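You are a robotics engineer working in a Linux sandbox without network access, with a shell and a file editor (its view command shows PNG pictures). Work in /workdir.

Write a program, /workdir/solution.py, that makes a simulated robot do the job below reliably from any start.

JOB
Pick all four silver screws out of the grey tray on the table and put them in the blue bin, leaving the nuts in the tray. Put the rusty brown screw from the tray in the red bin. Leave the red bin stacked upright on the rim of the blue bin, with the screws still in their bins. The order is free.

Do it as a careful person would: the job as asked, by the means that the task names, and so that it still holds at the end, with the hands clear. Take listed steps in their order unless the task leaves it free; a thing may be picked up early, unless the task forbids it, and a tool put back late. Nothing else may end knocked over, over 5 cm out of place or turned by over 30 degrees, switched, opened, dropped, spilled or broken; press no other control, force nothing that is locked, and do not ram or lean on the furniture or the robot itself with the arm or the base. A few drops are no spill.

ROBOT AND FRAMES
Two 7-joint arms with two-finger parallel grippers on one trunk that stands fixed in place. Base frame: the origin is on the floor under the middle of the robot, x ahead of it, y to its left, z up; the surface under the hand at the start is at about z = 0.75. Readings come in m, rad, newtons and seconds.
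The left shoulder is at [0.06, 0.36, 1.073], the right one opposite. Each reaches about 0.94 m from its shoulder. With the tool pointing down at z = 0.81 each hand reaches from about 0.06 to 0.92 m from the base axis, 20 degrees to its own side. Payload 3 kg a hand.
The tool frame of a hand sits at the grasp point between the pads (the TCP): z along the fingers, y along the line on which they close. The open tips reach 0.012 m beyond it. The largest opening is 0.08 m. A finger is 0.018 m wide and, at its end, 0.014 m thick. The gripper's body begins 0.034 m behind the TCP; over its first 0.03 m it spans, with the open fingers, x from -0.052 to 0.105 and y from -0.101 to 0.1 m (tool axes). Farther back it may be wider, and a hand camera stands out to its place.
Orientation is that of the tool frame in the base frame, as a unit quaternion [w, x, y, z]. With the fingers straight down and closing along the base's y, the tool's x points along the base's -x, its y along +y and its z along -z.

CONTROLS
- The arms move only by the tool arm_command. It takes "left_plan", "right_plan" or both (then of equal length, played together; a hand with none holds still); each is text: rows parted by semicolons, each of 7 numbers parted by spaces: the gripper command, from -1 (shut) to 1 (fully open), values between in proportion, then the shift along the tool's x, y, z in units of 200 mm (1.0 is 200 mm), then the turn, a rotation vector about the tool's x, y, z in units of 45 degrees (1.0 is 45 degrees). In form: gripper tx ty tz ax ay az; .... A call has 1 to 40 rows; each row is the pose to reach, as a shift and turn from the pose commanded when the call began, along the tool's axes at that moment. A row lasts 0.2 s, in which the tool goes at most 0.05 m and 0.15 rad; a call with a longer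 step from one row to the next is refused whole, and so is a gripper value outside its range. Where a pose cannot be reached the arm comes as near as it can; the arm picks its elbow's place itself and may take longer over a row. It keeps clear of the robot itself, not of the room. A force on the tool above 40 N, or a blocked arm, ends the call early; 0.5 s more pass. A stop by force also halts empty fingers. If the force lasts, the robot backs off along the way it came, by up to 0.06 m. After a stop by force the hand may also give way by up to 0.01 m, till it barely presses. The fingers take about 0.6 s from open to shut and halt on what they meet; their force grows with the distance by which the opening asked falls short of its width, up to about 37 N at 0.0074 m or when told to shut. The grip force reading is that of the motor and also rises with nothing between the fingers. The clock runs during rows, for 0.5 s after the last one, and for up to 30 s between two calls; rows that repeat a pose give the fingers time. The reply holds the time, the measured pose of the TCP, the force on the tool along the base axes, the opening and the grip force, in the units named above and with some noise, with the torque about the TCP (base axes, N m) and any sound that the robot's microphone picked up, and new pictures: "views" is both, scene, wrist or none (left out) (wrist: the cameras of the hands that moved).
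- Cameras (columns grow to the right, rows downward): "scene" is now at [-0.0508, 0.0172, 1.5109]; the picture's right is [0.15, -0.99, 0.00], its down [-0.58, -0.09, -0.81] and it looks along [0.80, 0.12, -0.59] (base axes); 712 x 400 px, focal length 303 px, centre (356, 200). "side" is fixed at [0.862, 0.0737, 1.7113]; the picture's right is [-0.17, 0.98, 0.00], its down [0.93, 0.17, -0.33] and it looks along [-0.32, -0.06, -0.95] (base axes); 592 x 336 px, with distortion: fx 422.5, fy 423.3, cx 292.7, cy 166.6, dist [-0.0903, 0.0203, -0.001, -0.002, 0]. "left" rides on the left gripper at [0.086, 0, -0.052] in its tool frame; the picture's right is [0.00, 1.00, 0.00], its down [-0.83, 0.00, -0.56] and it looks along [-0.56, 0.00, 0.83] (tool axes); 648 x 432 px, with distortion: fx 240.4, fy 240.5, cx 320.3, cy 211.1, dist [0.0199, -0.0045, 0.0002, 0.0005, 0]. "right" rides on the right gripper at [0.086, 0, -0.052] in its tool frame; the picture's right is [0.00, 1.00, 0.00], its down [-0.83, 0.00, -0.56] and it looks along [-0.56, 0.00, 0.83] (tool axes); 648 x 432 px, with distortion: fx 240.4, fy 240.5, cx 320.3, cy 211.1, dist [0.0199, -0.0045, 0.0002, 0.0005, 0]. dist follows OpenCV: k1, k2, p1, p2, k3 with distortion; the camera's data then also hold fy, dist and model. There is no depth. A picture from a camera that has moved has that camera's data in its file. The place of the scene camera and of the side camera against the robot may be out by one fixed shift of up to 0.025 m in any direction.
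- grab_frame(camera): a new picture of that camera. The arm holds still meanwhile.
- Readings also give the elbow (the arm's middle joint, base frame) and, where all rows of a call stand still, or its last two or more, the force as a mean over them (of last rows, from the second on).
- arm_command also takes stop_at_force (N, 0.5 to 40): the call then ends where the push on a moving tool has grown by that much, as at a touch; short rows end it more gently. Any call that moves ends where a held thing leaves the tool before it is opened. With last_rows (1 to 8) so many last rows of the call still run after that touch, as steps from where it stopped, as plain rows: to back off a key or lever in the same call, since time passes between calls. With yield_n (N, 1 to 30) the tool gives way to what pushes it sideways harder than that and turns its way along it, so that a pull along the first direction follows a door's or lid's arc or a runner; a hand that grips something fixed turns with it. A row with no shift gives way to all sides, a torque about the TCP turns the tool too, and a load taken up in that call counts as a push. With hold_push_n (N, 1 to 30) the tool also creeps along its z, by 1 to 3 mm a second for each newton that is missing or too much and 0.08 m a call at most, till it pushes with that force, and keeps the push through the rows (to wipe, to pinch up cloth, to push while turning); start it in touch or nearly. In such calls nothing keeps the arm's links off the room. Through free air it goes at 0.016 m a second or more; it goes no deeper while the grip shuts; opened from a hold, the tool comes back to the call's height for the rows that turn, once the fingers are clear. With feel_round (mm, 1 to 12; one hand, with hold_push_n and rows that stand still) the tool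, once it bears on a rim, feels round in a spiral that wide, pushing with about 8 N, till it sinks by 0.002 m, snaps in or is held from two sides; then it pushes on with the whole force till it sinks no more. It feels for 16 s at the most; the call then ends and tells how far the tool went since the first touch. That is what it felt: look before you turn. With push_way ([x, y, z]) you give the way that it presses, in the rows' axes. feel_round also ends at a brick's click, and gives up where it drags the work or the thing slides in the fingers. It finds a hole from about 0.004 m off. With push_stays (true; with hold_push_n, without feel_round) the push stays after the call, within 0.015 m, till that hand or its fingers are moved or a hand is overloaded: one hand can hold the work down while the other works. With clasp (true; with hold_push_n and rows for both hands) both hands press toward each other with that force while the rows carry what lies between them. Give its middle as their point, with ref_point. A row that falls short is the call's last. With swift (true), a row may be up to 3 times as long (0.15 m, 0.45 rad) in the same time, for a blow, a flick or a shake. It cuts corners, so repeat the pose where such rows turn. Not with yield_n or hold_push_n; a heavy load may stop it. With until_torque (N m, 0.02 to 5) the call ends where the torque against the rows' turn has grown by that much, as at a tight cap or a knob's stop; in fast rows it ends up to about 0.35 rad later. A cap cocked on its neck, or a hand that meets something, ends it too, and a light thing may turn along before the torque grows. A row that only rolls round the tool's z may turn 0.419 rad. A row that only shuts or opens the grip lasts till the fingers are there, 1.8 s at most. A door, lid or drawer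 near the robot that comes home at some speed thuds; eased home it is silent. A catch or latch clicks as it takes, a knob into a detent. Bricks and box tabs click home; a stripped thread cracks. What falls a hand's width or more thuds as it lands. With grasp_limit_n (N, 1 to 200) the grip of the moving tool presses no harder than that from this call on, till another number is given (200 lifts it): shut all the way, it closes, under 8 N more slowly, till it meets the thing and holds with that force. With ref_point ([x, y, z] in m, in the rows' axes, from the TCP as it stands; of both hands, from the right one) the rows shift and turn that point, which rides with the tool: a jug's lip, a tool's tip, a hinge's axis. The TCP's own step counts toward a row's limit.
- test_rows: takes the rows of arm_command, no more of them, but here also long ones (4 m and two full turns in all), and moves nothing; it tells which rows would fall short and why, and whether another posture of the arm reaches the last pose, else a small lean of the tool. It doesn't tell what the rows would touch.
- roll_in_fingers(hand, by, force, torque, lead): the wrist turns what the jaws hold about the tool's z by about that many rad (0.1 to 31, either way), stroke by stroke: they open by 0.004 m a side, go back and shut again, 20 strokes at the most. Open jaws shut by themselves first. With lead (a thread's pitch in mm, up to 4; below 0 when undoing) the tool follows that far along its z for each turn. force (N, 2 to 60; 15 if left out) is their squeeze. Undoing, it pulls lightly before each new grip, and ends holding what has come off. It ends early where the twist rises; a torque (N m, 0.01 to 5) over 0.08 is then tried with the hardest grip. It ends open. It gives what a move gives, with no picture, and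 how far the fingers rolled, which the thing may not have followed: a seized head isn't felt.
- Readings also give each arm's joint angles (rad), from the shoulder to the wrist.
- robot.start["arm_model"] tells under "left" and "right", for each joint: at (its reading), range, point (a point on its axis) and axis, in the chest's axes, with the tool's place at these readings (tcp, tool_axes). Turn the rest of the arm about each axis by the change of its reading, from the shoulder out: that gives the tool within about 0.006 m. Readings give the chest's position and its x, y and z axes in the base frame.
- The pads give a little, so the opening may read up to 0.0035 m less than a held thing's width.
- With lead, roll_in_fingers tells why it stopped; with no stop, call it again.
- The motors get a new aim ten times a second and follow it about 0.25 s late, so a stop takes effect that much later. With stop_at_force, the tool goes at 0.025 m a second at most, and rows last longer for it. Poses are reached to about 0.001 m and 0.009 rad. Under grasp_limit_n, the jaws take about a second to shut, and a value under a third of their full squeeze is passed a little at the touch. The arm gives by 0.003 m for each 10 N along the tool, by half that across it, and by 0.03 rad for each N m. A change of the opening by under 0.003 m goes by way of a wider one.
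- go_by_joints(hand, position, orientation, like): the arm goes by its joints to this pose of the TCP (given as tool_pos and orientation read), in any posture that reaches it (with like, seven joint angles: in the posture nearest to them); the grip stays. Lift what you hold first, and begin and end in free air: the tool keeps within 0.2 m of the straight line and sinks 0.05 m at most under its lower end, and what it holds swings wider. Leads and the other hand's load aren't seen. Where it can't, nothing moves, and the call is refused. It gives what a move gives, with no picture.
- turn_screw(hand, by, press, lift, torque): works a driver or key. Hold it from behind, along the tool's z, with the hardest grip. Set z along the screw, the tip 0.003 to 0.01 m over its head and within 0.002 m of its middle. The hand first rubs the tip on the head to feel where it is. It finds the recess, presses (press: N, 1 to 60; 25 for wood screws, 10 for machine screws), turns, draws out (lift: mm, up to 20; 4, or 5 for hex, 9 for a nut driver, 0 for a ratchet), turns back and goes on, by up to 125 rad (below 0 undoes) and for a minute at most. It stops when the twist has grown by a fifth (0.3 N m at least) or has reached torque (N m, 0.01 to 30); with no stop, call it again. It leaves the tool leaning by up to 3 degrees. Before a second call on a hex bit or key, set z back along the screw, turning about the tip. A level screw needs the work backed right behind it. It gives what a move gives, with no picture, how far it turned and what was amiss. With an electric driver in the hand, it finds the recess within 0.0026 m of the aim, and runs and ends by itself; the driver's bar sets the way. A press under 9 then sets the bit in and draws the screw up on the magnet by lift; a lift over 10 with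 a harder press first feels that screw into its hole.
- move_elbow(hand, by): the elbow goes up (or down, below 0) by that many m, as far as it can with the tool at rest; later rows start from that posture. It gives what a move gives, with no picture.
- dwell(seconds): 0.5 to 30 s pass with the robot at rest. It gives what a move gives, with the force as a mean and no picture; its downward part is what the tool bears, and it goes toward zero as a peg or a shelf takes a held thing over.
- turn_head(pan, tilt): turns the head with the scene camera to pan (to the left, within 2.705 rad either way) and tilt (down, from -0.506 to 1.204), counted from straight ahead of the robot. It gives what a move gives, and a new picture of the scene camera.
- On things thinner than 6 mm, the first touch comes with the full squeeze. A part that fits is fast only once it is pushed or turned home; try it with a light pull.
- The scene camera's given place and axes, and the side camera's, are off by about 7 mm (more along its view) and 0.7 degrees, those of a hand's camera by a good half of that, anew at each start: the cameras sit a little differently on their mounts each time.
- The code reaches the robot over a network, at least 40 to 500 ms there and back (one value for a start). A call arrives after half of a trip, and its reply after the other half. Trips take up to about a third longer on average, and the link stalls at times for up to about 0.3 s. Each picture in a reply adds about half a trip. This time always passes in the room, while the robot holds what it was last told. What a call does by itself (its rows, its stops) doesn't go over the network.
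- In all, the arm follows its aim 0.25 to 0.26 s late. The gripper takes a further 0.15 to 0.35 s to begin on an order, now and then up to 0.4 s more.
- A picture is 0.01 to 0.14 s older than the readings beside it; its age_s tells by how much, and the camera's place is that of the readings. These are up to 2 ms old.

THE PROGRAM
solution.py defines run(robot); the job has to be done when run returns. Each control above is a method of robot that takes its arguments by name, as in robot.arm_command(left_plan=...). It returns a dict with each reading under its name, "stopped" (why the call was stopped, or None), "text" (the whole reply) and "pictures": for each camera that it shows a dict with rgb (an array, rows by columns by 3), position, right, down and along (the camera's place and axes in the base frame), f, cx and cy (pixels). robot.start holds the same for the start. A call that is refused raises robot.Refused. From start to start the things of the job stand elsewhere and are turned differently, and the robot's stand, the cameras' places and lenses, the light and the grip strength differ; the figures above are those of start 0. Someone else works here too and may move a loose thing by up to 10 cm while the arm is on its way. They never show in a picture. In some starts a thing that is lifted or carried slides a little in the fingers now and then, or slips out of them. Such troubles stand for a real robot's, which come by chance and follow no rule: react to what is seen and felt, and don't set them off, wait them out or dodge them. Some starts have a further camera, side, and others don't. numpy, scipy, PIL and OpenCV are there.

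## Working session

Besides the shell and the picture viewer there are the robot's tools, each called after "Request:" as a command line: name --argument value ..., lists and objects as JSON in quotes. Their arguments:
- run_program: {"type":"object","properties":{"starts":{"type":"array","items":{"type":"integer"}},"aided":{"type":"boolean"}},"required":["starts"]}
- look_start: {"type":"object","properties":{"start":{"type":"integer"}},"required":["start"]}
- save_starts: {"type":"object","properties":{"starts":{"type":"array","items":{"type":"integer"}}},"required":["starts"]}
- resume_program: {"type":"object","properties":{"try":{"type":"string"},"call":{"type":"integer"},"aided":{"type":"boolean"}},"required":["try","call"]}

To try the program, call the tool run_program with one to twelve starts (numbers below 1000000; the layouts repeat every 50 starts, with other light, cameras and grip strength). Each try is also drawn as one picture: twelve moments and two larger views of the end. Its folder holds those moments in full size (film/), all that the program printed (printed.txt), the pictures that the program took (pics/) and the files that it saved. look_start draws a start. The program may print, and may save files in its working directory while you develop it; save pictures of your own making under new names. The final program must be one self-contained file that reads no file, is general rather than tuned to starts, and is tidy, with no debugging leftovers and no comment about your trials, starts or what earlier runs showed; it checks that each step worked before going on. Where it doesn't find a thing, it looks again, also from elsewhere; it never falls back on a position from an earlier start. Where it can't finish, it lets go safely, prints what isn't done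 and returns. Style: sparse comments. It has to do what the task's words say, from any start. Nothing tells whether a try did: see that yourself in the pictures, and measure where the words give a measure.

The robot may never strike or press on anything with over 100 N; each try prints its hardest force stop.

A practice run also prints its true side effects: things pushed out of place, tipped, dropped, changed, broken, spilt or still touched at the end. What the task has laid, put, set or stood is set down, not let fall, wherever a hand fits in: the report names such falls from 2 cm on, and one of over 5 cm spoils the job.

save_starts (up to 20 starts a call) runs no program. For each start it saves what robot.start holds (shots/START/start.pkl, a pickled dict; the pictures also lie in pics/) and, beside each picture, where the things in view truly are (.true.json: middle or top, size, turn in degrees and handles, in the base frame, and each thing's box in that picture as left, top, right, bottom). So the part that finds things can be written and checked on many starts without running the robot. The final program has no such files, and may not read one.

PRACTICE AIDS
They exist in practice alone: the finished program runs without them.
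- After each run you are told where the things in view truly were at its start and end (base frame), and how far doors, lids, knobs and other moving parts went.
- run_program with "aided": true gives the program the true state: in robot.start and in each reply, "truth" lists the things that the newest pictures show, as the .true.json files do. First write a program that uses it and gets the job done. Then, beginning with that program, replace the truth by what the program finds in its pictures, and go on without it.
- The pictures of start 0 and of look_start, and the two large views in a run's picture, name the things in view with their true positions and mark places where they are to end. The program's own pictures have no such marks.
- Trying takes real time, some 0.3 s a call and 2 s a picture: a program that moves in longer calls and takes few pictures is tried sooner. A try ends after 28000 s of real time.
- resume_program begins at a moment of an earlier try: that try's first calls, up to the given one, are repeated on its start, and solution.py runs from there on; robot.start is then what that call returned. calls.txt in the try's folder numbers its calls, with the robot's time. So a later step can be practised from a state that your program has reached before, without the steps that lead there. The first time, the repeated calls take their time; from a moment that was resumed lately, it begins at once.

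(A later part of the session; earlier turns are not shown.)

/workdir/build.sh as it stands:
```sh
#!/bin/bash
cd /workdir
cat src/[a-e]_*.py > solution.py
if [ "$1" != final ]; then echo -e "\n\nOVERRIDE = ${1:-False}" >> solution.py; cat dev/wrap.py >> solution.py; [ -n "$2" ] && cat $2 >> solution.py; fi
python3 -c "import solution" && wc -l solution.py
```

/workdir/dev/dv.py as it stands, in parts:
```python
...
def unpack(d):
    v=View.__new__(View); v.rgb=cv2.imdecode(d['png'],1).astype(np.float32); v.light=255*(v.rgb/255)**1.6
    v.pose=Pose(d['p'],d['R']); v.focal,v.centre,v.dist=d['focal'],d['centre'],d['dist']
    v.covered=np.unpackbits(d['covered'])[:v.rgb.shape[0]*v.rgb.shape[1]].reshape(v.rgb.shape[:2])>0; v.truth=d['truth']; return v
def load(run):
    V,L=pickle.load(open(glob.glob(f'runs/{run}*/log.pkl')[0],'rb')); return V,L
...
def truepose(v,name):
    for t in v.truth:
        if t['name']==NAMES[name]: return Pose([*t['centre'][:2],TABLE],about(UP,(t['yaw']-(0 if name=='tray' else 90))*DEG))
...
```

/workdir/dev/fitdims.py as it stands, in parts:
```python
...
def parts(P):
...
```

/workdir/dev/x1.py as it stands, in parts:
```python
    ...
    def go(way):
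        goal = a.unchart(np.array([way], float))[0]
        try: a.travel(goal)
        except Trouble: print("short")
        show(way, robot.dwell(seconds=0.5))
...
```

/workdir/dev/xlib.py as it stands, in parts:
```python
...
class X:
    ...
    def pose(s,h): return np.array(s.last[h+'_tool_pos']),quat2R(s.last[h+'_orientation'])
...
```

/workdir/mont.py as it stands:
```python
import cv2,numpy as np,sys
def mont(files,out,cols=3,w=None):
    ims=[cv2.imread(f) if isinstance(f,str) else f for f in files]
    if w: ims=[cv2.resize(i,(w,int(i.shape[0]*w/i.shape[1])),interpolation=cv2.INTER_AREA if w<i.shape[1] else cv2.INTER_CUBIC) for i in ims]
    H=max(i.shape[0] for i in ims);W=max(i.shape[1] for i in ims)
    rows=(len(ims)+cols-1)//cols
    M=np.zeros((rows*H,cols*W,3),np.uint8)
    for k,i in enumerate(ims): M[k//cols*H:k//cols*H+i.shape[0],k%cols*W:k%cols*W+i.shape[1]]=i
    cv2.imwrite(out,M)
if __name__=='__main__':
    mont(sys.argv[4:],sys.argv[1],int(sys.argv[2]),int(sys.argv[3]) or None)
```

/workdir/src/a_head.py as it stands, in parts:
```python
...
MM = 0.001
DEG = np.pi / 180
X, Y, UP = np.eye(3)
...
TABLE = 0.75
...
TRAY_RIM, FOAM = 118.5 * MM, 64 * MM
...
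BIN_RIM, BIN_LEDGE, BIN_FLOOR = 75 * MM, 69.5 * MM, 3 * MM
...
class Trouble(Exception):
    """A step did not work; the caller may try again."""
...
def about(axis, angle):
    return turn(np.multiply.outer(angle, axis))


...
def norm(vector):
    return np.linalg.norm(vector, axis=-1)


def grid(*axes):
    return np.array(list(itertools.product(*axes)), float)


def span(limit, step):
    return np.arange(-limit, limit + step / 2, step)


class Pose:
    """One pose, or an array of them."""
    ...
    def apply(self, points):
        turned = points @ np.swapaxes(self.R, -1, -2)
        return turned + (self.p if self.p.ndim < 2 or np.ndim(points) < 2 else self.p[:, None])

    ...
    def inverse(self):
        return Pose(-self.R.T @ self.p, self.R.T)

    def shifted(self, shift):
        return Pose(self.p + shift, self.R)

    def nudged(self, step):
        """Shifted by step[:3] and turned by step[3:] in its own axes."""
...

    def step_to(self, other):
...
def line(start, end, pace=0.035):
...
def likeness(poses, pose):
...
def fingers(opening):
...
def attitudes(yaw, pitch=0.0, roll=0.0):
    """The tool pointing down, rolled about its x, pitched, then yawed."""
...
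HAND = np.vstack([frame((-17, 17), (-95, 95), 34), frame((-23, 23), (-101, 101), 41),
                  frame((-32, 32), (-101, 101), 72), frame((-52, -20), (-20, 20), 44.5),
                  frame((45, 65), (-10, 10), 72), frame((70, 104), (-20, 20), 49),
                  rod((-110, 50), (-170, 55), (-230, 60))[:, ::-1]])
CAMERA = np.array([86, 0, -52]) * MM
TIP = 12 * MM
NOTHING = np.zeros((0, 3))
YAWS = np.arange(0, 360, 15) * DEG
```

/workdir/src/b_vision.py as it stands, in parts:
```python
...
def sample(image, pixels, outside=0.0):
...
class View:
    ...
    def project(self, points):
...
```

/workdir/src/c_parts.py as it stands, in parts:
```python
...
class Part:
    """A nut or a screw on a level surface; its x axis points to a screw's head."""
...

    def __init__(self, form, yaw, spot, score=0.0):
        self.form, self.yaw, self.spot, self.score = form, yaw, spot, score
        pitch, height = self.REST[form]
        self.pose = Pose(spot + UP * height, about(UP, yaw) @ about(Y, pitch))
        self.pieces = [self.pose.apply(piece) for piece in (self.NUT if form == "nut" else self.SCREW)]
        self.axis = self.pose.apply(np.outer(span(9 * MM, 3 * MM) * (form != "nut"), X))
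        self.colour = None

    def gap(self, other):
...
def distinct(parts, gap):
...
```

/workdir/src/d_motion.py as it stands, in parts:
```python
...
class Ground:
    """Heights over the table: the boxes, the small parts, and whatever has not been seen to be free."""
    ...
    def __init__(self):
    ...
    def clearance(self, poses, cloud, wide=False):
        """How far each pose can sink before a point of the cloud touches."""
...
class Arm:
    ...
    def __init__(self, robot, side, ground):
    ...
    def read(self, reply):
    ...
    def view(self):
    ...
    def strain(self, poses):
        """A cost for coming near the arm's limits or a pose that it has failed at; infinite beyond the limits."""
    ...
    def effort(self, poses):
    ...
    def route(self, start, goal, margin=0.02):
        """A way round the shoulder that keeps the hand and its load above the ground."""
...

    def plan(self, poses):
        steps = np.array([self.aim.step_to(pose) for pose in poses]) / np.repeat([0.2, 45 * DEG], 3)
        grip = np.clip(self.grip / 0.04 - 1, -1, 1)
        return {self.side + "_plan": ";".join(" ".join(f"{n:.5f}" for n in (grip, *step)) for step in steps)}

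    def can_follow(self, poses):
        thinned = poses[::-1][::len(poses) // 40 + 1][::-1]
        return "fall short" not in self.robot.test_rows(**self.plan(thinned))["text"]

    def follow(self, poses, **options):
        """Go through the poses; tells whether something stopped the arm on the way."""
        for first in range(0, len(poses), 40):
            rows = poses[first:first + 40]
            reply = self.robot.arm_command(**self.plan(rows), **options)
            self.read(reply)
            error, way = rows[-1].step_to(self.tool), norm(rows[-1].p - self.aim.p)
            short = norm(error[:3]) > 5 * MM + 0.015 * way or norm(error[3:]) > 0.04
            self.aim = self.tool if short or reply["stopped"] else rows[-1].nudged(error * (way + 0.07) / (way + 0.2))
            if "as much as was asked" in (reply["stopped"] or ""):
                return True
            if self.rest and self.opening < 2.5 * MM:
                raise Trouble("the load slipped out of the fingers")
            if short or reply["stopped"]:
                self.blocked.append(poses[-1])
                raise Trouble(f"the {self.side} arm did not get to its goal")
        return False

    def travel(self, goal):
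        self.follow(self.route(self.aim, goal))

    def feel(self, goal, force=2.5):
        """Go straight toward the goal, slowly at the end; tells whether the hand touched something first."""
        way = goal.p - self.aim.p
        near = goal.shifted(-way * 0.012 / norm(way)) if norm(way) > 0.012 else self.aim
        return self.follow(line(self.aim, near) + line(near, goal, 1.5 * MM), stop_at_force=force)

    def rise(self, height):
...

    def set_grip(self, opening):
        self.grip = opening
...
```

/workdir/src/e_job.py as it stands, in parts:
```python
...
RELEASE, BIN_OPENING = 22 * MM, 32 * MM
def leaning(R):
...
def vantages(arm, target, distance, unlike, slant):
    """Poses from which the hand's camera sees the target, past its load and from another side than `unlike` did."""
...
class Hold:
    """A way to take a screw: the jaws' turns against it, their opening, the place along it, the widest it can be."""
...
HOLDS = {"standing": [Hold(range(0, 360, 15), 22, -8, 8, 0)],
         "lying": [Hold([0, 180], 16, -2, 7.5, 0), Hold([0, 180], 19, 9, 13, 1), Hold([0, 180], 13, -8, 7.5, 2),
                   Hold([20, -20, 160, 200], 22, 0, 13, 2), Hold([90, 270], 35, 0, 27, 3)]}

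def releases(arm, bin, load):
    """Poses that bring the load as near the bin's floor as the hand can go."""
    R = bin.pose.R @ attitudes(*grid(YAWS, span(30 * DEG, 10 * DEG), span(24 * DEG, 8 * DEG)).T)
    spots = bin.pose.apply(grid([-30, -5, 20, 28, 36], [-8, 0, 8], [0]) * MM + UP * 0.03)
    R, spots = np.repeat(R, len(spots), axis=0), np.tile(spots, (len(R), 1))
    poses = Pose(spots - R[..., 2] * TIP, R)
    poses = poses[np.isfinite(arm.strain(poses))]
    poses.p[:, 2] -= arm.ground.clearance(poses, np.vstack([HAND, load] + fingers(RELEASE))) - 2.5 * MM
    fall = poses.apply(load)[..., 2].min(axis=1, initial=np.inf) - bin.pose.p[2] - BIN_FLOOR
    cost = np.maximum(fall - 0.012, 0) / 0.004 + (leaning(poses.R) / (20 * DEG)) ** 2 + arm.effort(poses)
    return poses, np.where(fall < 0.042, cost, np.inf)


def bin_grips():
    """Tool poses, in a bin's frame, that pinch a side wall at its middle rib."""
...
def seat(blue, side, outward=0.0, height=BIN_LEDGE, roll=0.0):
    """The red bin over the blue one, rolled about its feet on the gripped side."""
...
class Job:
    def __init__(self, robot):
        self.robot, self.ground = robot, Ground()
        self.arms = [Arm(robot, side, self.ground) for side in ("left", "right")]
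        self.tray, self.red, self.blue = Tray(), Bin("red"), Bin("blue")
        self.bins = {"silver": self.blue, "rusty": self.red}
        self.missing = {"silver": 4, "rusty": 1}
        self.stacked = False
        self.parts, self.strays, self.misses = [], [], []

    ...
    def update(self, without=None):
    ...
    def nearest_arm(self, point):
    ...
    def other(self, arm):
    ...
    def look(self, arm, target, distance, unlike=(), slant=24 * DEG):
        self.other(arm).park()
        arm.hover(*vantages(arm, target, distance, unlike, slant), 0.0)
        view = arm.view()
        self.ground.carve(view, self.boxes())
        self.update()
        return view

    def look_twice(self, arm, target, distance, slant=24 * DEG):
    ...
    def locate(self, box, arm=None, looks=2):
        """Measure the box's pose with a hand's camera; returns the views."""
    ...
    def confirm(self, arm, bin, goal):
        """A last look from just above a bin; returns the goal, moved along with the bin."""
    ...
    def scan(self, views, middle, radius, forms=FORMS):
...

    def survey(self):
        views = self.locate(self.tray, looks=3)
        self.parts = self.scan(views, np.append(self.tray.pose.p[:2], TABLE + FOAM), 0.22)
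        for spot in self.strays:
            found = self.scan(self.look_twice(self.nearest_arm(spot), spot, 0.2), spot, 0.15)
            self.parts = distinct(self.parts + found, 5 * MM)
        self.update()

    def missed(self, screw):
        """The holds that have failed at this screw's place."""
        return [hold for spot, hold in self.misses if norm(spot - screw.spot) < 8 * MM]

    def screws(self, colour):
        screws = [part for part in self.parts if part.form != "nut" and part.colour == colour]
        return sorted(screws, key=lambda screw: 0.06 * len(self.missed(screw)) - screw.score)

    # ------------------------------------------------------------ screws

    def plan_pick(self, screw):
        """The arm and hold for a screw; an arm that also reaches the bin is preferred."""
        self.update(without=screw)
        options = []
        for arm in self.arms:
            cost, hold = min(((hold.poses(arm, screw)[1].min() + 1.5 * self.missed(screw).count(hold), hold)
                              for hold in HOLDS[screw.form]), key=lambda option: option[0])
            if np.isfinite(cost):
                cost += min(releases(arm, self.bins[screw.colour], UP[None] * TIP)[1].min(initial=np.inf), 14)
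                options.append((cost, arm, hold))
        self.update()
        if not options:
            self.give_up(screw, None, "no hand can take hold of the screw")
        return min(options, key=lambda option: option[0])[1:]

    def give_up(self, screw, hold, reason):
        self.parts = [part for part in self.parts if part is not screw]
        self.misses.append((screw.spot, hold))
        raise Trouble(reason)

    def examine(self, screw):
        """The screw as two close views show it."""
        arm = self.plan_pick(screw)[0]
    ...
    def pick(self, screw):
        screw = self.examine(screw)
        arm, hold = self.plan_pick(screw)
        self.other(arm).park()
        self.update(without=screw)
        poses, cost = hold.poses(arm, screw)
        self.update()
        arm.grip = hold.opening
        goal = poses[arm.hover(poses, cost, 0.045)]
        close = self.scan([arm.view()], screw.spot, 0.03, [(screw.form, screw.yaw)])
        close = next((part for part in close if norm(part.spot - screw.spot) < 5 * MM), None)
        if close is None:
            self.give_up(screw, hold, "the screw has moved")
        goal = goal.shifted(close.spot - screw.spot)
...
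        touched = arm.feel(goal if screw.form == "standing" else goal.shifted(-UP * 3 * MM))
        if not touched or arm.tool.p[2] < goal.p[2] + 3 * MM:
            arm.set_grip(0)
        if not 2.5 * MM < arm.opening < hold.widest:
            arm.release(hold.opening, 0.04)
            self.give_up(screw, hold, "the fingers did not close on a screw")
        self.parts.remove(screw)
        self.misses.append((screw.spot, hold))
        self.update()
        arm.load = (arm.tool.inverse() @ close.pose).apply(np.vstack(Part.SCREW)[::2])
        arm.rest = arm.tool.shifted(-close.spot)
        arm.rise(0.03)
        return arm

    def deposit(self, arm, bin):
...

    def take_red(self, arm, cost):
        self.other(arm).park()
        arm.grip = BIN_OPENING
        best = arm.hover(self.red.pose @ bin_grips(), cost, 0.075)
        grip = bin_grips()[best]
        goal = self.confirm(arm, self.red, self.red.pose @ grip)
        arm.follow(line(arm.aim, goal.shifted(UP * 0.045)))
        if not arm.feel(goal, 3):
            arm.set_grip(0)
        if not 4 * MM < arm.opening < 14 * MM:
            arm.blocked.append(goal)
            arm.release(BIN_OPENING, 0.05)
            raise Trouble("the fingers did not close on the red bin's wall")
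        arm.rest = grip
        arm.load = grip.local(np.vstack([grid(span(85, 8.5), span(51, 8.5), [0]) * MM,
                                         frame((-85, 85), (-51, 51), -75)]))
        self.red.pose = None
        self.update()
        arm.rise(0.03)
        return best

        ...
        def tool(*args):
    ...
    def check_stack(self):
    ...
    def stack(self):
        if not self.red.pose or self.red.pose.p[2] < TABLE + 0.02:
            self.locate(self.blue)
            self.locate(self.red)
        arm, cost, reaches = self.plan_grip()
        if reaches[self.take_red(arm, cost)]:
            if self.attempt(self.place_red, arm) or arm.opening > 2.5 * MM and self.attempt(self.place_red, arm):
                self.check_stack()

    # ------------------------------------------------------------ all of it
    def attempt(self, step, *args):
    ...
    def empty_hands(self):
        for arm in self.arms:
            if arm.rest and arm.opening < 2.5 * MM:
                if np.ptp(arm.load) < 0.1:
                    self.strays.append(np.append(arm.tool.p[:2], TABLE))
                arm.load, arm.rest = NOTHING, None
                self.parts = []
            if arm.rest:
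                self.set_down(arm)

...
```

Request:
resume_program --try "013_start13" --call 1

```text
start 13: the program ran to its end; ended at 101 s after 38 calls; force stops 0; side effects: none; picture: runs/014_start13/film.png
truly, at the start (base frame, m): button head screw middle [0.542, 0.01, 0.826], turned -90.0 degrees; blue parts bin middle [0.634, 0.315, 0.787], turned -43.0 degrees; button head screw middle [0.53, -0.11, 0.819], turned -90.0 degrees; button head screw middle [0.602, -0.11, 0.826], turned -90.0 degrees; button head screw middle [0.65, -0.11, 0.819], turned -90.0 degrees; rusty screw middle [0.53, -0.05, 0.819], turned -90.0 degrees; red parts bin middle [0.365, 0.278, 0.787], turned -103.0 degrees; blue bin's stacking rim top [0.635, 0.316, 0.819], turned -43.0 degrees; hex nut middle [0.627, -0.037, 0.817], turned -71.0 degrees; grey tray middle [0.592, -0.05, 0.809], turned -90.0 degrees; hex nut middle [0.618, -0.018, 0.817], turned -105.0 degrees; hex nut middle [0.644, -0.035, 0.817], turned -48.0 degrees; foam insert middle [0.592, -0.05, 0.784], turned -90.0 degrees; hex nut middle [0.649, -0.024, 0.817], turned -85.0 degrees; hex nut middle [0.64, 0.007, 0.817], turned -62.0 degrees; hex nut middle [0.669, -0.009, 0.82], turned -139.0 degrees
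truly, at the end (base frame, m): button head screw middle [0.542, 0.01, 0.826], turned -90.0 degrees; blue parts bin middle [0.634, 0.315, 0.787], turned -43.0 degrees; button head screw middle [0.602, -0.11, 0.826], turned -90.0 degrees; button head screw middle [0.65, -0.11, 0.819], turned -90.0 degrees; rusty screw middle [0.53, -0.05, 0.819], turned -90.0 degrees; red parts bin middle [0.365, 0.278, 0.787], turned -103.0 degrees; blue bin's stacking rim top [0.635, 0.316, 0.819], turned -43.0 degrees; pick-up magnet middle [0.58, 0.56, 0.783], turned -90.0 degrees; gauge lifting knob middle [0.5, -0.815, 0.919], slid to -0.0 (shut 0.0, open 0.025); scale power key middle [0.472, -0.549, 0.784], slid to -0.0 (shut 0.0, open 0.002); scale tare key middle [0.472, -0.585, 0.784], slid to -0.0 (shut 0.0, open 0.002); gauge power key middle [0.486, -0.815, 0.886], slid to -0.0 (shut 0.0, open 0.002); scale part dial middle [0.481, -0.692, 0.793], turned to -45.0 degrees (shut -45.0, open 45.0); counting scale middle [0.57, -0.62, 0.782], turned -90.0 degrees; yellow test screw middle [0.506, 0.722, 0.754], turned -120.0 degrees; thickness gauge middle [0.525, -0.815, 0.842], turned -90.0 degrees
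truly, parts that move: scale power key slides from 0 (shut) to 2 (open) mm: -0 at the start, -0 to -0 on the way, -0 at the end; scale tare key slides from 0 (shut) to 2 (open) mm: -0 at the start, -0 to -0 on the way, -0 at the end; top right small parts cabinet drawer slides from 0 (shut) to 125 (open) mm: 0 at the start, 0 to 0 on the way, 0 at the end; middle right small parts cabinet drawer slides from 0 (shut) to 125 (open) mm: 0 at the start, 0 to 0 on the way, 0 at the end; bottom right small parts cabinet drawer slides from 0 (shut) to 125 (open) mm: 0 at the start, 0 to 0 on the way, 0 at the end; top third small parts cabinet drawer slides from 0 (shut) to 125 (open) mm: 0 at the start, 0 to 0 on the way, 0 at the end; middle third small parts cabinet drawer slides from 0 (shut) to 125 (open) mm: 0 at the start, 0 to 0 on the way, 0 at the end; bottom third small parts cabinet drawer slides from 0 (shut) to 125 (open) mm: 0 at the start, 0 to 0 on the way, 0 at the end
[0, 0.5, 1.0, 0, 0, 0] [ 0.01 -0.04 -0.    2.32  0.    0.87  0.01] sw -0 15.3
[0, 0.5, 1.0, 0, 0, -1] [ 0.03 -0.06 -0.03  2.33  0.    0.87 -1.  ] sw 0 19.5
[0, 0.5, 1.0, 0, 0, -2] [ 0.06 -0.06 -0.06  2.33  0.    0.87 -2.  ] sw 0 23.7
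[0, 0.5, 1.0, 0, 0, -3] [ 0.08 -0.05 -0.08  2.33 -0.    0.87 -3.  ] sw -0 27.9
[0, 0.5, 1.0, 0, 0, -2] [ 0.06 -0.05 -0.06  2.33 -0.    0.87 -2.  ] sw -0 32.0
[0, 0.5, 1.0, 0, 0, 0] [ 0.   -0.06 -0.    2.33 -0.    0.86  0.  ] sw -0 38.0
[0, 0.5, 1.0, 0, 0, 1.5] [-0.03 -0.05  0.03  2.33  0.    0.87  1.5 ] sw -0 43.0
[0, 0.5, 1.0, 0, 0, 0] [ 0.   -0.05 -0.    2.32  0.    0.87 -0.  ] sw -0 47.9
   elbow [ 0.   -0.05 -0.    2.32  0.    0.87 -0.  ] sw -0 48.8
[-0.6, 0.4, 0.95, 0, 0, -2.5] [ 0.52 -0.24  0.08  2.7   0.03  0.69 -2.52] sw -1 60.8
[-0.6, 0.4, 0.95, 0, 0, -3.1] [ 0.6  -0.25 -0.    2.7   0.    0.69 -3.1 ] sw 0 64.2
   elbow [ 0.6  -0.25 -0.    2.7   0.    0.69 -3.1 ] sw 0 65.1
   elbow [ 0.6  -0.25 -0.    2.7   0.    0.69 -3.1 ] sw 0 66.1
[-0.6, 0.75, 0.92, 0, 0, -3.1] [ 0.58  0.8   0.03  1.26 -0.03  1.08 -3.09] sw 1 71.3
   elbow [ 0.58  0.8   0.03  1.26 -0.03  1.08 -3.09] sw 1 72.2
[0, 0.75, 0.92, 0, 0, 1.5] [ 0.53  1.   -0.85  1.22  0.74  1.23  1.18] sw -44 83.4
   elbow [ 0.14  0.81 -0.2   1.26  0.16  1.09  1.42] sw -9 85.2
[-0.6, 0.3, 0.92, 0, 0, 0] [ 0.52 -0.5   0.08  3.02  0.07  0.62 -0.06] sw -2 91.1
   elbow [ 0.52 -0.5   0.08  3.02  0.07  0.62 -0.06] sw -2 92.1
[0, 0.3, 0.92, 0, 0, -3] [ 0.36 -0.55 -0.46  3.01 -0.37  0.68 -2.74] sw 12 99.8
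   elbow [ 0.2  -0.52 -0.25  3.02 -0.2   0.65 -2.86] sw 6 101.0
```

```bash
cd /workdir; cat > dev/t9.py <<'E'
exec(open('dev/dv.py').read())
ims=[]
for run in ('011_start22','011_start8','009_start7','011_start14'):
    V,L=load(run)
    for name in('blue bin','red bin'):
        idx=[i for e in L if e[0]=='refine' and e[1]==name and len(e[2])==2 and e[4][0][2]<.76 and e[5]>.8 for i in e[2]]
        idx=list(dict.fromkeys(idx))[2:4]
        for i in idx:
            v=unpack(V[i]); P=truepose(v,name); c=v.project(P.apply(UP*.02)).astype(int)
            im=cv2.getRectSubPix(v.rgb[...,::-1].astype(np.uint8),(200,200),tuple(map(float,c)))
            ims.append(cv2.resize(im,None,fx=1.6,fy=1.6,interpolation=cv2.INTER_CUBIC))
while len(ims)%4: ims.append(ims[0]*0)
cv2.imwrite('v/a.png',np.vstack([np.hstack(ims[i:i+4]) for i in range(0,len(ims),4)]))
E
python3 dev/t9.py
```

```text
(no output)
```

View /workdir/v/a.png

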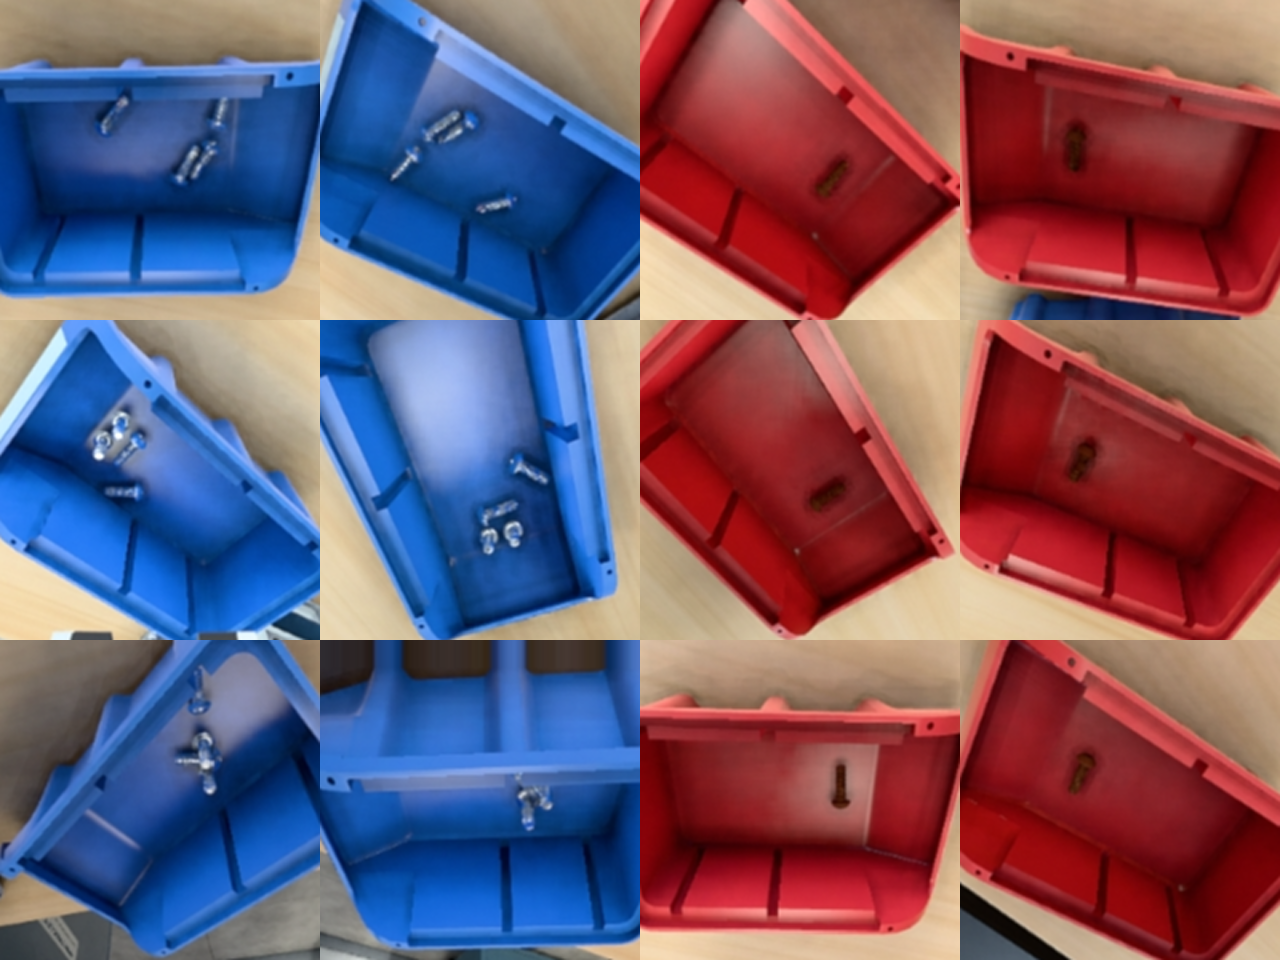

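```bash
cd /workdir; python3 - <<'E'
import sys; sys.path.insert(0,'/workdir/dev'); from sub import sub
s=open('src/d_motion.py').read()
a=s.index('    def plan(self, poses):')
s=s[:a]+'''    def plan(self, poses):
        steps = np.array([self.aim.step_to(pose) for pose in poses])
        for before, step in zip(steps[:, 3:], steps[1:, 3:]):
            if norm(step - before) > np.pi:
                step *= 1 - 2 * np.pi / norm(step)
        grip = np.clip(self.grip / 0.04 - 1, -1, 1)
        rows = (" ".join(f"{n:.5f}" for n in (grip, *step)) for step in steps / np.repeat([0.2, 45 * DEG], 3))
        return {self.side + "_plan": ";".join(rows)}

    def can_follow(self, poses):
        thinned = poses[::-1][::len(poses) // 40 + 1][::-1]
        return "fall short" not in self.robot.test_rows(**self.plan(thinned))["text"]

    def follow(self, poses, **options):
        """Go through the poses; tells whether something stopped the arm on the way."""
        for first in range(0, len(poses), 40):
            rows = poses[first:first + 40]
            reply = self.robot.arm_command(**self.plan(rows), **options)
            self.read(reply)
            error, way = rows[-1].step_to(self.tool), norm(rows[-1].p - self.aim.p)
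            short = norm(error[:3]) > 5 * MM + 0.015 * way or norm(error[3:]) > 0.04
            self.aim = self.tool if short or reply["stopped"] else rows[-1].nudged(error * (way + 0.07) / (way + 0.2))
            if self.rest and self.opening < 2.5 * MM:
                raise Trouble("the load slipped out of the fingers")
            if "as much as was asked" in (reply["stopped"] or ""):
                return True
            if short or reply["stopped"]:
                self.blocked.append(poses[-1])
                raise Trouble(f"the {self.side} arm did not get to its goal")
        return False

    def feel(self, goal, force=2.5):
        """Go straight toward the goal, slowly at the end; tells whether the hand touched something first.

        A touch well short of the goal counts only if it comes twice."""
        for _ in range(2):
            way = goal.p - self.aim.p
            near = goal.shifted(-way * 0.012 / norm(way)) if norm(way) > 0.012 else self.aim
            touched = self.follow(line(self.aim, near) + line(near, goal, 1.5 * MM), stop_at_force=force)
            if norm(goal.p - self.aim.p) < 0.012:
                break
        return touched

    def rise(self, height):
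        self.follow(line(self.aim, self.aim.shifted(UP * height)))

    def set_grip(self, opening):
        self.grip = opening
        self.follow([self.aim] * 4)

    def release(self, opening, height):
        self.load, self.rest = NOTHING, None
        self.set_grip(opening)
        self.rise(height)

    def hover(self, goals, cost, height=0.0, sequel=lambda index: []):
        """Go to `height` over the cheapest goal that the arm can reach and go on from; returns that goal's index."""
        self.read(self.robot.move_elbow(hand=self.side, by=0.3))
        cost = np.array(cost, float)
        for _ in range(min(np.isfinite(cost).sum(), 20)):
            best = cost.argmin()
            way = self.route(self.aim, goals[best].shifted(UP * height))
            if self.can_follow(way + [goals[best]] + sequel(best)):
                self.follow(way)
                return best
            self.blocked.append(goals[best])
            cost += 5 * likeness(goals, goals[best])
            cost[best] = np.inf
        raise Trouble(f"the {self.side} arm cannot get there")

    def park(self):
        home = self.shoulder + [0.33, 0.2 * self.sign, 0.05]
        if norm(home - self.aim.p) > 0.01:
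            poses = Pose(np.tile(home, (len(YAWS), 1)), attitudes(YAWS))
            self.hover(poses, self.effort(poses))
'''
open('src/d_motion.py','w').write(s)

sub('e','arm.hover(*vantages(arm, target, distance, unlike, slant), 0.0)','arm.hover(*vantages(arm, target, distance, unlike, slant))')
sub('e','Hold([0, 180], 16, -2, 7.5, 0)','Hold([0, 180], 16, -4, 7.5, 0)')
sub('e','''def releases(arm, bin, load):
    """Poses that bring the load as near the bin's floor as the hand can go."""''','''def releases(arm, bin, load, opening):
    """Poses that bring the load as near the bin's floor as the hand can go."""''')
sub('e','np.vstack([HAND, load] + fingers(RELEASE))','np.vstack([HAND, load] + fingers(opening))')
E
grep -n "RELEASE\|BIN_OPENING" src/e_job.py
```

```text
5:RELEASE, BIN_OPENING = 22 * MM, 32 * MM
262:        arm.release(RELEASE, 0.07)
278:        able[able] = self.ground.clearance(poses[able], arm.cloud(BIN_OPENING), wide=True) > -3 * MM
287:        arm.release(BIN_OPENING if bulky else RELEASE, 0.06)
311:        cloud = np.vstack([HAND] + fingers(BIN_OPENING))
323:        arm.grip = BIN_OPENING
332:            arm.release(BIN_OPENING, 0.05)
364:                arm.release(BIN_OPENING, 0.06)
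```

```bash
cd /workdir; python3 - <<'E'
import sys; sys.path.insert(0,'/workdir/dev'); from sub import sub
s=open('src/d_motion.py').read()
a=s.index('    def can_follow(self, poses):'); b=s.index('    def follow(self')
s=s[:a]+'''    def reaches(self, goal, height):
        poses = self.route(self.aim, goal.shifted(UP * height)) + [goal]
        thinned = poses[::-1][::len(poses) // 40 + 1][::-1]
        return "fall short" not in self.robot.test_rows(**self.plan(thinned))["text"]

'''+s[b:]
a=s.index('    def hover(self'); b=s.index('    def park(self')
s=s[:a]+'''    def hover(self, goals, cost, height=0.0, later=()):
        """Go to `height` over the cheapest goal whose later poses are in reach too; returns that goal's index."""
        self.read(self.robot.move_elbow(hand=self.side, by=0.3))
        cost = np.array(cost, float)
        for _ in range(min(np.isfinite(cost).sum(), 20)):
            best = cost.argmin()
            for poses, above in ((goals, height), *later):
                if not self.reaches(poses[best], above):
                    self.blocked.append(poses[best])
                    cost += 5 * likeness(poses, poses[best])
                    cost[best] = np.inf
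                    break
            else:
                self.follow(self.route(self.aim, goals[best].shifted(UP * height)))
                return best
        raise Trouble(f"the {self.side} arm cannot get there")

'''+s[b:]
open('src/d_motion.py','w').write(s)

s=open('src/e_job.py').read()
a=s.index('    def survey(self):'); b=s.index('    def take_red(self')
s=s[:a]+'''    def survey(self):
        """Find the parts in the tray, and the screws round the spots where one was lost or put down."""
        views = self.locate(self.tray, looks=3)
        self.parts = self.scan(views, np.append(self.tray.pose.p[:2], TABLE + FOAM), 0.22)
        for spot in self.strays:
            found = self.scan(self.look_twice(self.nearest_arm(spot), spot, 0.2), spot, 0.15)
            self.parts = distinct(self.parts + found, 5 * MM)
        self.update()

    def missed(self, screw):
        """The holds that have failed at this screw's place."""
        return [hold for spot, hold in self.misses if norm(spot - screw.spot) < 8 * MM]

    def screws(self, colour):
        screws = [part for part in self.parts if part.form != "nut" and part.colour == colour]
        return sorted(screws, key=lambda screw: 0.06 * len(self.missed(screw)) - screw.score)

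    # ------------------------------------------------------------ screws

    def plan_pick(self, screw):
        """The arm and hold for a screw; an arm that also reaches the bin is preferred."""
        self.update(without=screw)
        options = []
        for arm in self.arms:
            cost, hold = min(((hold.poses(arm, screw)[1].min() + 1.5 * self.missed(screw).count(hold), hold)
                              for hold in HOLDS[screw.form]), key=lambda option: option[0])
            if np.isfinite(cost):
                onward = releases(arm, self.bins[screw.colour], UP[None] * TIP, SCREW_OPENING)[1]
                options.append((cost + onward.min(initial=16), arm, hold))
        self.update()
        if not options:
            self.give_up(screw, "no hand can take hold of the screw")
        return min(options, key=lambda option: option[0])[1:]

    def give_up(self, screw, reason):
        self.parts = []
        self.misses.append((screw.spot, None))
        raise Trouble(reason)

    def examine(self, screw):
        """The screw as two close views show it."""
        arm = self.plan_pick(screw)[0]
        seen = self.scan(self.look_twice(arm, screw.spot, 0.15), screw.spot, 0.06)
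        self.parts = [part for part in self.parts if norm(part.spot - screw.spot) > 0.045]
        self.parts = distinct(self.parts + [part for part in seen if norm(part.spot - screw.spot) < 0.05], 5 * MM)
        for part in self.screws(screw.colour):
            if norm(part.spot - screw.spot) < 0.03:
                return part
        self.give_up(screw, "no screw lies where one was seen")

    def pick(self, screw):
        screw = self.examine(screw)
        arm, hold = self.plan_pick(screw)
        self.misses.append((screw.spot, hold))
        self.other(arm).park()
        self.update(without=screw)
        poses, cost = hold.poses(arm, screw)
        self.update()
        arm.grip = hold.opening
        goal = poses[arm.hover(poses, cost, 0.06)]
        close = self.scan([arm.view()], screw.spot, 0.03, [(screw.form, screw.yaw)])
        shift = min((part.spot - screw.spot for part in close), key=norm, default=X)
        if norm(shift) > 6 * MM:
            self.give_up(screw, "the screw has moved")
        # A single view is sure only across the jaws.
        across = goal.R[:, 1] * [1, 1, 0]
        shift = across * (shift @ across)
        goal = goal.shifted(shift)
        arm.follow(line(arm.aim, goal.shifted(UP * 0.03)))
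        touched = arm.feel(goal if screw.form == "standing" else goal.shifted(-UP * 3 * MM))
        if not touched or arm.tool.p[2] < goal.p[2] + 3 * MM:
            arm.set_grip(0)
        if arm.grip or not EMPTY < arm.opening < hold.widest:
            arm.release(hold.opening, 0.04)
            raise Trouble("the fingers did not close on a screw")
        self.parts.remove(screw)
        self.update()
        arm.load = (arm.tool.inverse() @ screw.pose.shifted(shift)).apply(np.vstack(Part.SCREW)[::2])
        arm.rest, self.carried = arm.tool.shifted(-screw.spot - shift), screw
        arm.rise(0.03)
        return arm

    def deposit(self, arm, bin):
        self.locate(bin, arm, looks=1)
        poses, cost = releases(arm, bin, arm.load, arm.freeing())
        goal = self.confirm(arm, bin, poses[arm.hover(poses, cost, 0.085)])
        arm.follow(line(arm.aim, goal.shifted(UP * 0.06)))
        arm.feel(goal, 3)
        if arm.tool.apply(arm.load)[:, 2].min() > bin.pose.p[2] + BIN_FLOOR + 0.044:
            arm.blocked.append(goal)
            raise Trouble(f"the hand met something over the {bin.name}")
        arm.release(arm.freeing(), 0.07)

    def set_down(self, arm):
        """Put the load on the bare table where both arms reach it; the red bin turned like the blue one."""
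        bulky = self.carried is self.red
        middle = np.array([0.42, 0.15 * arm.sign * bulky, TABLE])
        self.look(arm, middle, 0.3)
        room = cv2.distanceTransform((self.ground.tight < TABLE + MM).astype(np.uint8), cv2.DIST_L2, 3) * Ground.CELL
        x, y, yaw = grid(np.arange(0.28, 0.7, 0.03), span(0.48, 0.03), YAWS).T
        places = Pose(np.column_stack([x, y, np.full(len(x), TABLE)]), about(UP, yaw))
        poses = places @ arm.rest
        free = sample(room, ((places.p[:, :2] - Ground.CORNER) / Ground.CELL)[:, ::-1])
        free = np.min([free] + [norm(places.p - spot) for spot in self.strays], axis=0)
        cost = arm.effort(poses) + 40 * np.maximum(0.14 - free, 0) + 8 * norm(places.p - middle)
        if bulky and self.blue.pose:
            cost += norm(places.R[..., 0] - self.blue.pose.R[:, 0])
        able = np.isfinite(cost) & (free > 0.04)
        able[able] = self.ground.clearance(poses[able], arm.cloud(BIN_OPENING), wide=True) > -3 * MM
        best = arm.hover(poses, np.where(able, cost, np.inf), 0.04)
        if not arm.feel(poses[best].shifted(-UP * (0.008 if bulky else 0.012))) \\
                or arm.tool.p[2] > poses.p[best, 2] + 0.025:
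            arm.blocked.append(poses[best])
            raise Trouble("the table was not felt under the load")
        if bulky:
            self.red.pose = places[best]
        else:
            self.strays.append(places.p[best])
            self.parts.append(Part(self.carried.form, self.carried.yaw + yaw[best], places.p[best], 1.0,
                                   self.carried.colour))
        self.update()
        arm.release(BIN_OPENING if bulky else arm.freeing(), 0.06)

    def bring(self, colour):
        bin = self.bins[colour]
        if not bin.pose:
            self.locate(bin)
        if not self.screws(colour):
            self.survey()
        if not self.screws(colour):
            raise Trouble(f"no {colour} screw is in sight")
        arm = self.pick(self.screws(colour)[0])
        for _ in range(3):
            if arm.opening < EMPTY or bin.pose and not np.isfinite(releases(arm, bin, arm.load, arm.freeing())[1]).any():
                break
            if self.attempt(self.deposit, arm, bin):
                self.missing[colour] -= 1
                self.strays = self.strays[:sum(self.missing.values()) - self.in_tray()]
                break

    # ------------------------------------------------------------ stacking

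    def plan_grip(self):
        """An arm, the costs of its grips and the poses that follow them; none follow if the bin must first be turned."""
        grips, options = bin_grips(), []
        sides = np.sign(grips.p[:, 1])
        cloud = np.vstack([HAND] + fingers(BIN_OPENING))
        stages = [self.red.pose @ grips, seat(self.blue, sides, -3 * MM, BIN_LEDGE, 5 * DEG) @ grips,
                  seat(self.blue, sides, 5 * MM) @ grips]
        barred = [np.where(self.ground.clearance(poses, cloud) < MM, np.inf, 0) for poses in stages]
        for arm in self.arms:
            take, tilted, level = (arm.strain(poses) + bar for poses, bar in zip(stages, barred))
            take += (leaning(grips.R) / (12 * DEG)) ** 2
            options += [(arm, take + tilted + level, [(stages[1], 0.03), (stages[2], 0.01)]),
                        (arm, take + 14 + 20 * self.turns, [])]
        return min(options, key=lambda option: option[1].min())

'''+s[b:]
open('src/e_job.py','w').write(s)
sub('e',"                self.strays = self.strays[:sum(self.missing.values()) - self.in_tray()]\n","")
sub('e','RELEASE, BIN_OPENING = 22 * MM, 32 * MM\n\n\n','')
sub('a','TIP = 12 * MM\n','TIP = 12 * MM\nEMPTY, SCREW_OPENING, BIN_OPENING = 2.5 * MM, 22 * MM, 32 * MM\n')
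sub('d','self.opening < 2.5 * MM','self.opening < EMPTY')
sub('d','    def release(self, opening','''    def freeing(self):
        return max(SCREW_OPENING, self.opening + 9 * MM)

    def release(self, opening''')
sub('c','def __init__(self, form, yaw, spot, score=0.0):\n        self.form, self.yaw, self.spot, self.score = form, yaw, spot, score','def __init__(self, form, yaw, spot, score=0.0, colour=None):\n        self.form, self.yaw, self.spot, self.score, self.colour = form, yaw, spot, score, colour')
sub('c','        self.colour = None\n','')
sub('e','def take_red(self, arm, cost):','def take_red(self, arm, cost, later):')
sub('e','''        best = arm.hover(self.red.pose @ bin_grips(), cost, 0.075)
        grip = bin_grips()[best]
''','''        grip = bin_grips()[arm.hover(self.red.pose @ bin_grips(), cost, 0.075, later)]
''')
sub('e','        arm.rest = grip\n','        arm.rest, self.carried = grip, self.red\n')
sub('e','        arm.rise(0.03)\n        return best\n','        arm.rise(0.03)\n')
sub('e','''        arm, cost, reaches = self.plan_grip()
        if reaches[self.take_red(arm, cost)]:
            if self.attempt(self.place_red, arm) or arm.opening > 2.5 * MM and self.attempt(self.place_red, arm):
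                self.check_stack()
''','''        arm, cost, later = self.plan_grip()
        self.take_red(arm, cost, later)
        if not later:
            self.turns += 1
        elif any(arm.opening > EMPTY and self.attempt(self.place_red, arm) for _ in range(2)):
            self.check_stack()
''')
sub('e','''            if arm.rest and arm.opening < 2.5 * MM:
                if np.ptp(arm.load) < 0.1:
''','''            if arm.rest and arm.opening < EMPTY:
                if self.carried is not self.red:
''')
sub('e','        self.stacked = False\n','        self.stacked, self.turns, self.carried = False, 0, None\n')
E
./build.sh False; grep -v "find \|refine\|plan_pick" runs/011_start11/trace.txt | awk '/stack/{f=1} f' | cut -c1-200 | head -70
```

```text
1382 solution.py
[288s] stack ()
[318s] take_red (right, ...)
    feel right ([0.5422 0.2142 0.801 ] yaw -53.7 p/r 0.0/0.0, 3) -> False at [0.5426 0.2151 0.8023] yaw -53.9 p/r 0.0/-0.3 F [0.9, 0.1, 0.1]
    set_grip right (0) -> 0.008
[339s] place_red (right)
      #185 TRUTH red parts bin [0.501, 0.198, 0.787] -143.0 -> [0.566, 0.097, 0.884] -150.0 tilt 0
      #189 TRUTH red parts bin [0.566, 0.097, 0.884] -150.0 -> [0.706, 0.141, 0.861] 71.0 tilt 5
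         blue [0.707, 0.139, 0.787] 71.0 0         red  [0.706, 0.141, 0.861] 71.0 5
    feel right ([0.6817 0.1022 0.8657] yaw 161.0 p/r 0.0/5.0, 2) -> True at [0.6813 0.1018 0.8751] yaw 161.2 p/r -0.1/5.1 F [0.0, 0.1, 0.0]
the red bin's feet did not sink into the blue bin's rim
[351s] place_red (right)
      #193 TRUTH red parts bin [0.706, 0.141, 0.861] 71.0 -> [0.565, 0.173, 0.886] 179.0 tilt 0
      #197 TRUTH red parts bin [0.565, 0.173, 0.886] 179.0 -> [0.707, 0.143, 0.861] 71.0 tilt 5
         blue [0.707, 0.139, 0.787] 71.0 0         red  [0.707, 0.143, 0.861] 71.0 5
    feel right ([0.6815 0.1021 0.8657] yaw 161.1 p/r 0.0/5.0, 2) -> True at [0.682  0.1037 0.8752] yaw 160.9 p/r -0.0/5.1 F [0.1, 0.2, 0.4]
the red bin's feet did not sink into the blue bin's rim
[364s] set_down (right)
      #201 TRUTH red parts bin [0.707, 0.143, 0.861] 71.0 -> [0.555, -0.014, 0.921] 45.0 tilt 0
      #205 TRUTH red parts bin [0.555, -0.014, 0.921] 45.0 -> [0.49, 0.18, 0.788] 75.0 tilt 0
         blue [0.707, 0.139, 0.787] 71.0 0         red  [0.49, 0.18, 0.788] 75.0 0
    feel right ([0.4672 0.1414 0.789 ] yaw 165.0 p/r 0.0/0.0) -> True at [0.4683 0.1409 0.8058] yaw 165.2 p/r -0.1/0.1 F [0.3, 0.1, -0.9]
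    set_grip right (0.0320) -> 0.032
[375s] stack ()
[404s] take_red (left, ...)
    feel left ([0.4862 0.2252 0.801 ] yaw 165.7 p/r 0.0/0.0, 3) -> False at [0.4861 0.2255 0.802 ] yaw 165.7 p/r -0.0/0.0 F [0.3, -0.5, 0.4]
    set_grip left (0) -> 0.0078
[415s] place_red (left)
      #230 TRUTH red parts bin [0.489, 0.18, 0.787] 75.0 -> [0.577, 0.069, 0.888] 15.0 tilt 0
      #234 TRUTH red parts bin [0.577, 0.069, 0.888] 15.0 -> [0.708, 0.14, 0.861] 71.0 tilt 5
         blue [0.707, 0.139, 0.787] 71.0 0         red  [0.708, 0.14, 0.861] 71.0 5
    feel left ([0.7085 0.1872 0.8657] yaw 160.8 p/r 0.0/-5.0, 2) -> True at [0.7088 0.1872 0.8711] yaw 160.8 p/r -0.0/-5.2 F [0.4, -0.3, -0.1]
      #237 TRUTH red parts bin [0.708, 0.14, 0.861] 71.0 -> [0.71, 0.144, 0.863] 71.0 tilt 5
         blue [0.708, 0.141, 0.787] 71.0 0         red  [0.71, 0.144, 0.863] 71.0 5
    feel left ([0.7103 0.1924 0.8731] yaw 160.8 p/r 0.0/-5.0, 6) -> False at [0.711  0.1914 0.8737] yaw 160.8 p/r 0.1/-5.1 F [-0.2, 0.1, 0.0]
      #239 TRUTH blue parts bin [0.708, 0.141, 0.787] 71.0 -> [0.709, 0.144, 0.787] 71.0 tilt 0
      #239 TRUTH red parts bin [0.71, 0.144, 0.863] 71.0 -> [0.708, 0.144, 0.859] 71.0 tilt 0
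         blue [0.709, 0.144, 0.787] 71.0 0         red  [0.708, 0.144, 0.859] 71.0 0
    feel left ([0.7093 0.1896 0.8729] yaw 160.8 p/r 0.0/0.0, 4) -> False at [0.7088 0.1902 0.8735] yaw 160.8 p/r -0.2/0.1 F [-0.1, 0.5, -0.7]
         blue [0.709, 0.144, 0.787] 71.0 0         red  [0.709, 0.144, 0.857] 71.0 0
    feel left ([0.7095 0.1901 0.8679] yaw 160.8 p/r 0.0/0.0, 2) -> True at [0.7091 0.1897 0.8713] yaw 160.7 p/r -0.2/-0.0 F [0.3, -0.6, 0.3]
    set_grip left (0.0320) -> 0.0319
[436s] check_stack ()
check [ 0.1 -1.1 -0.9  0.   0.3 -0.3] 0
```

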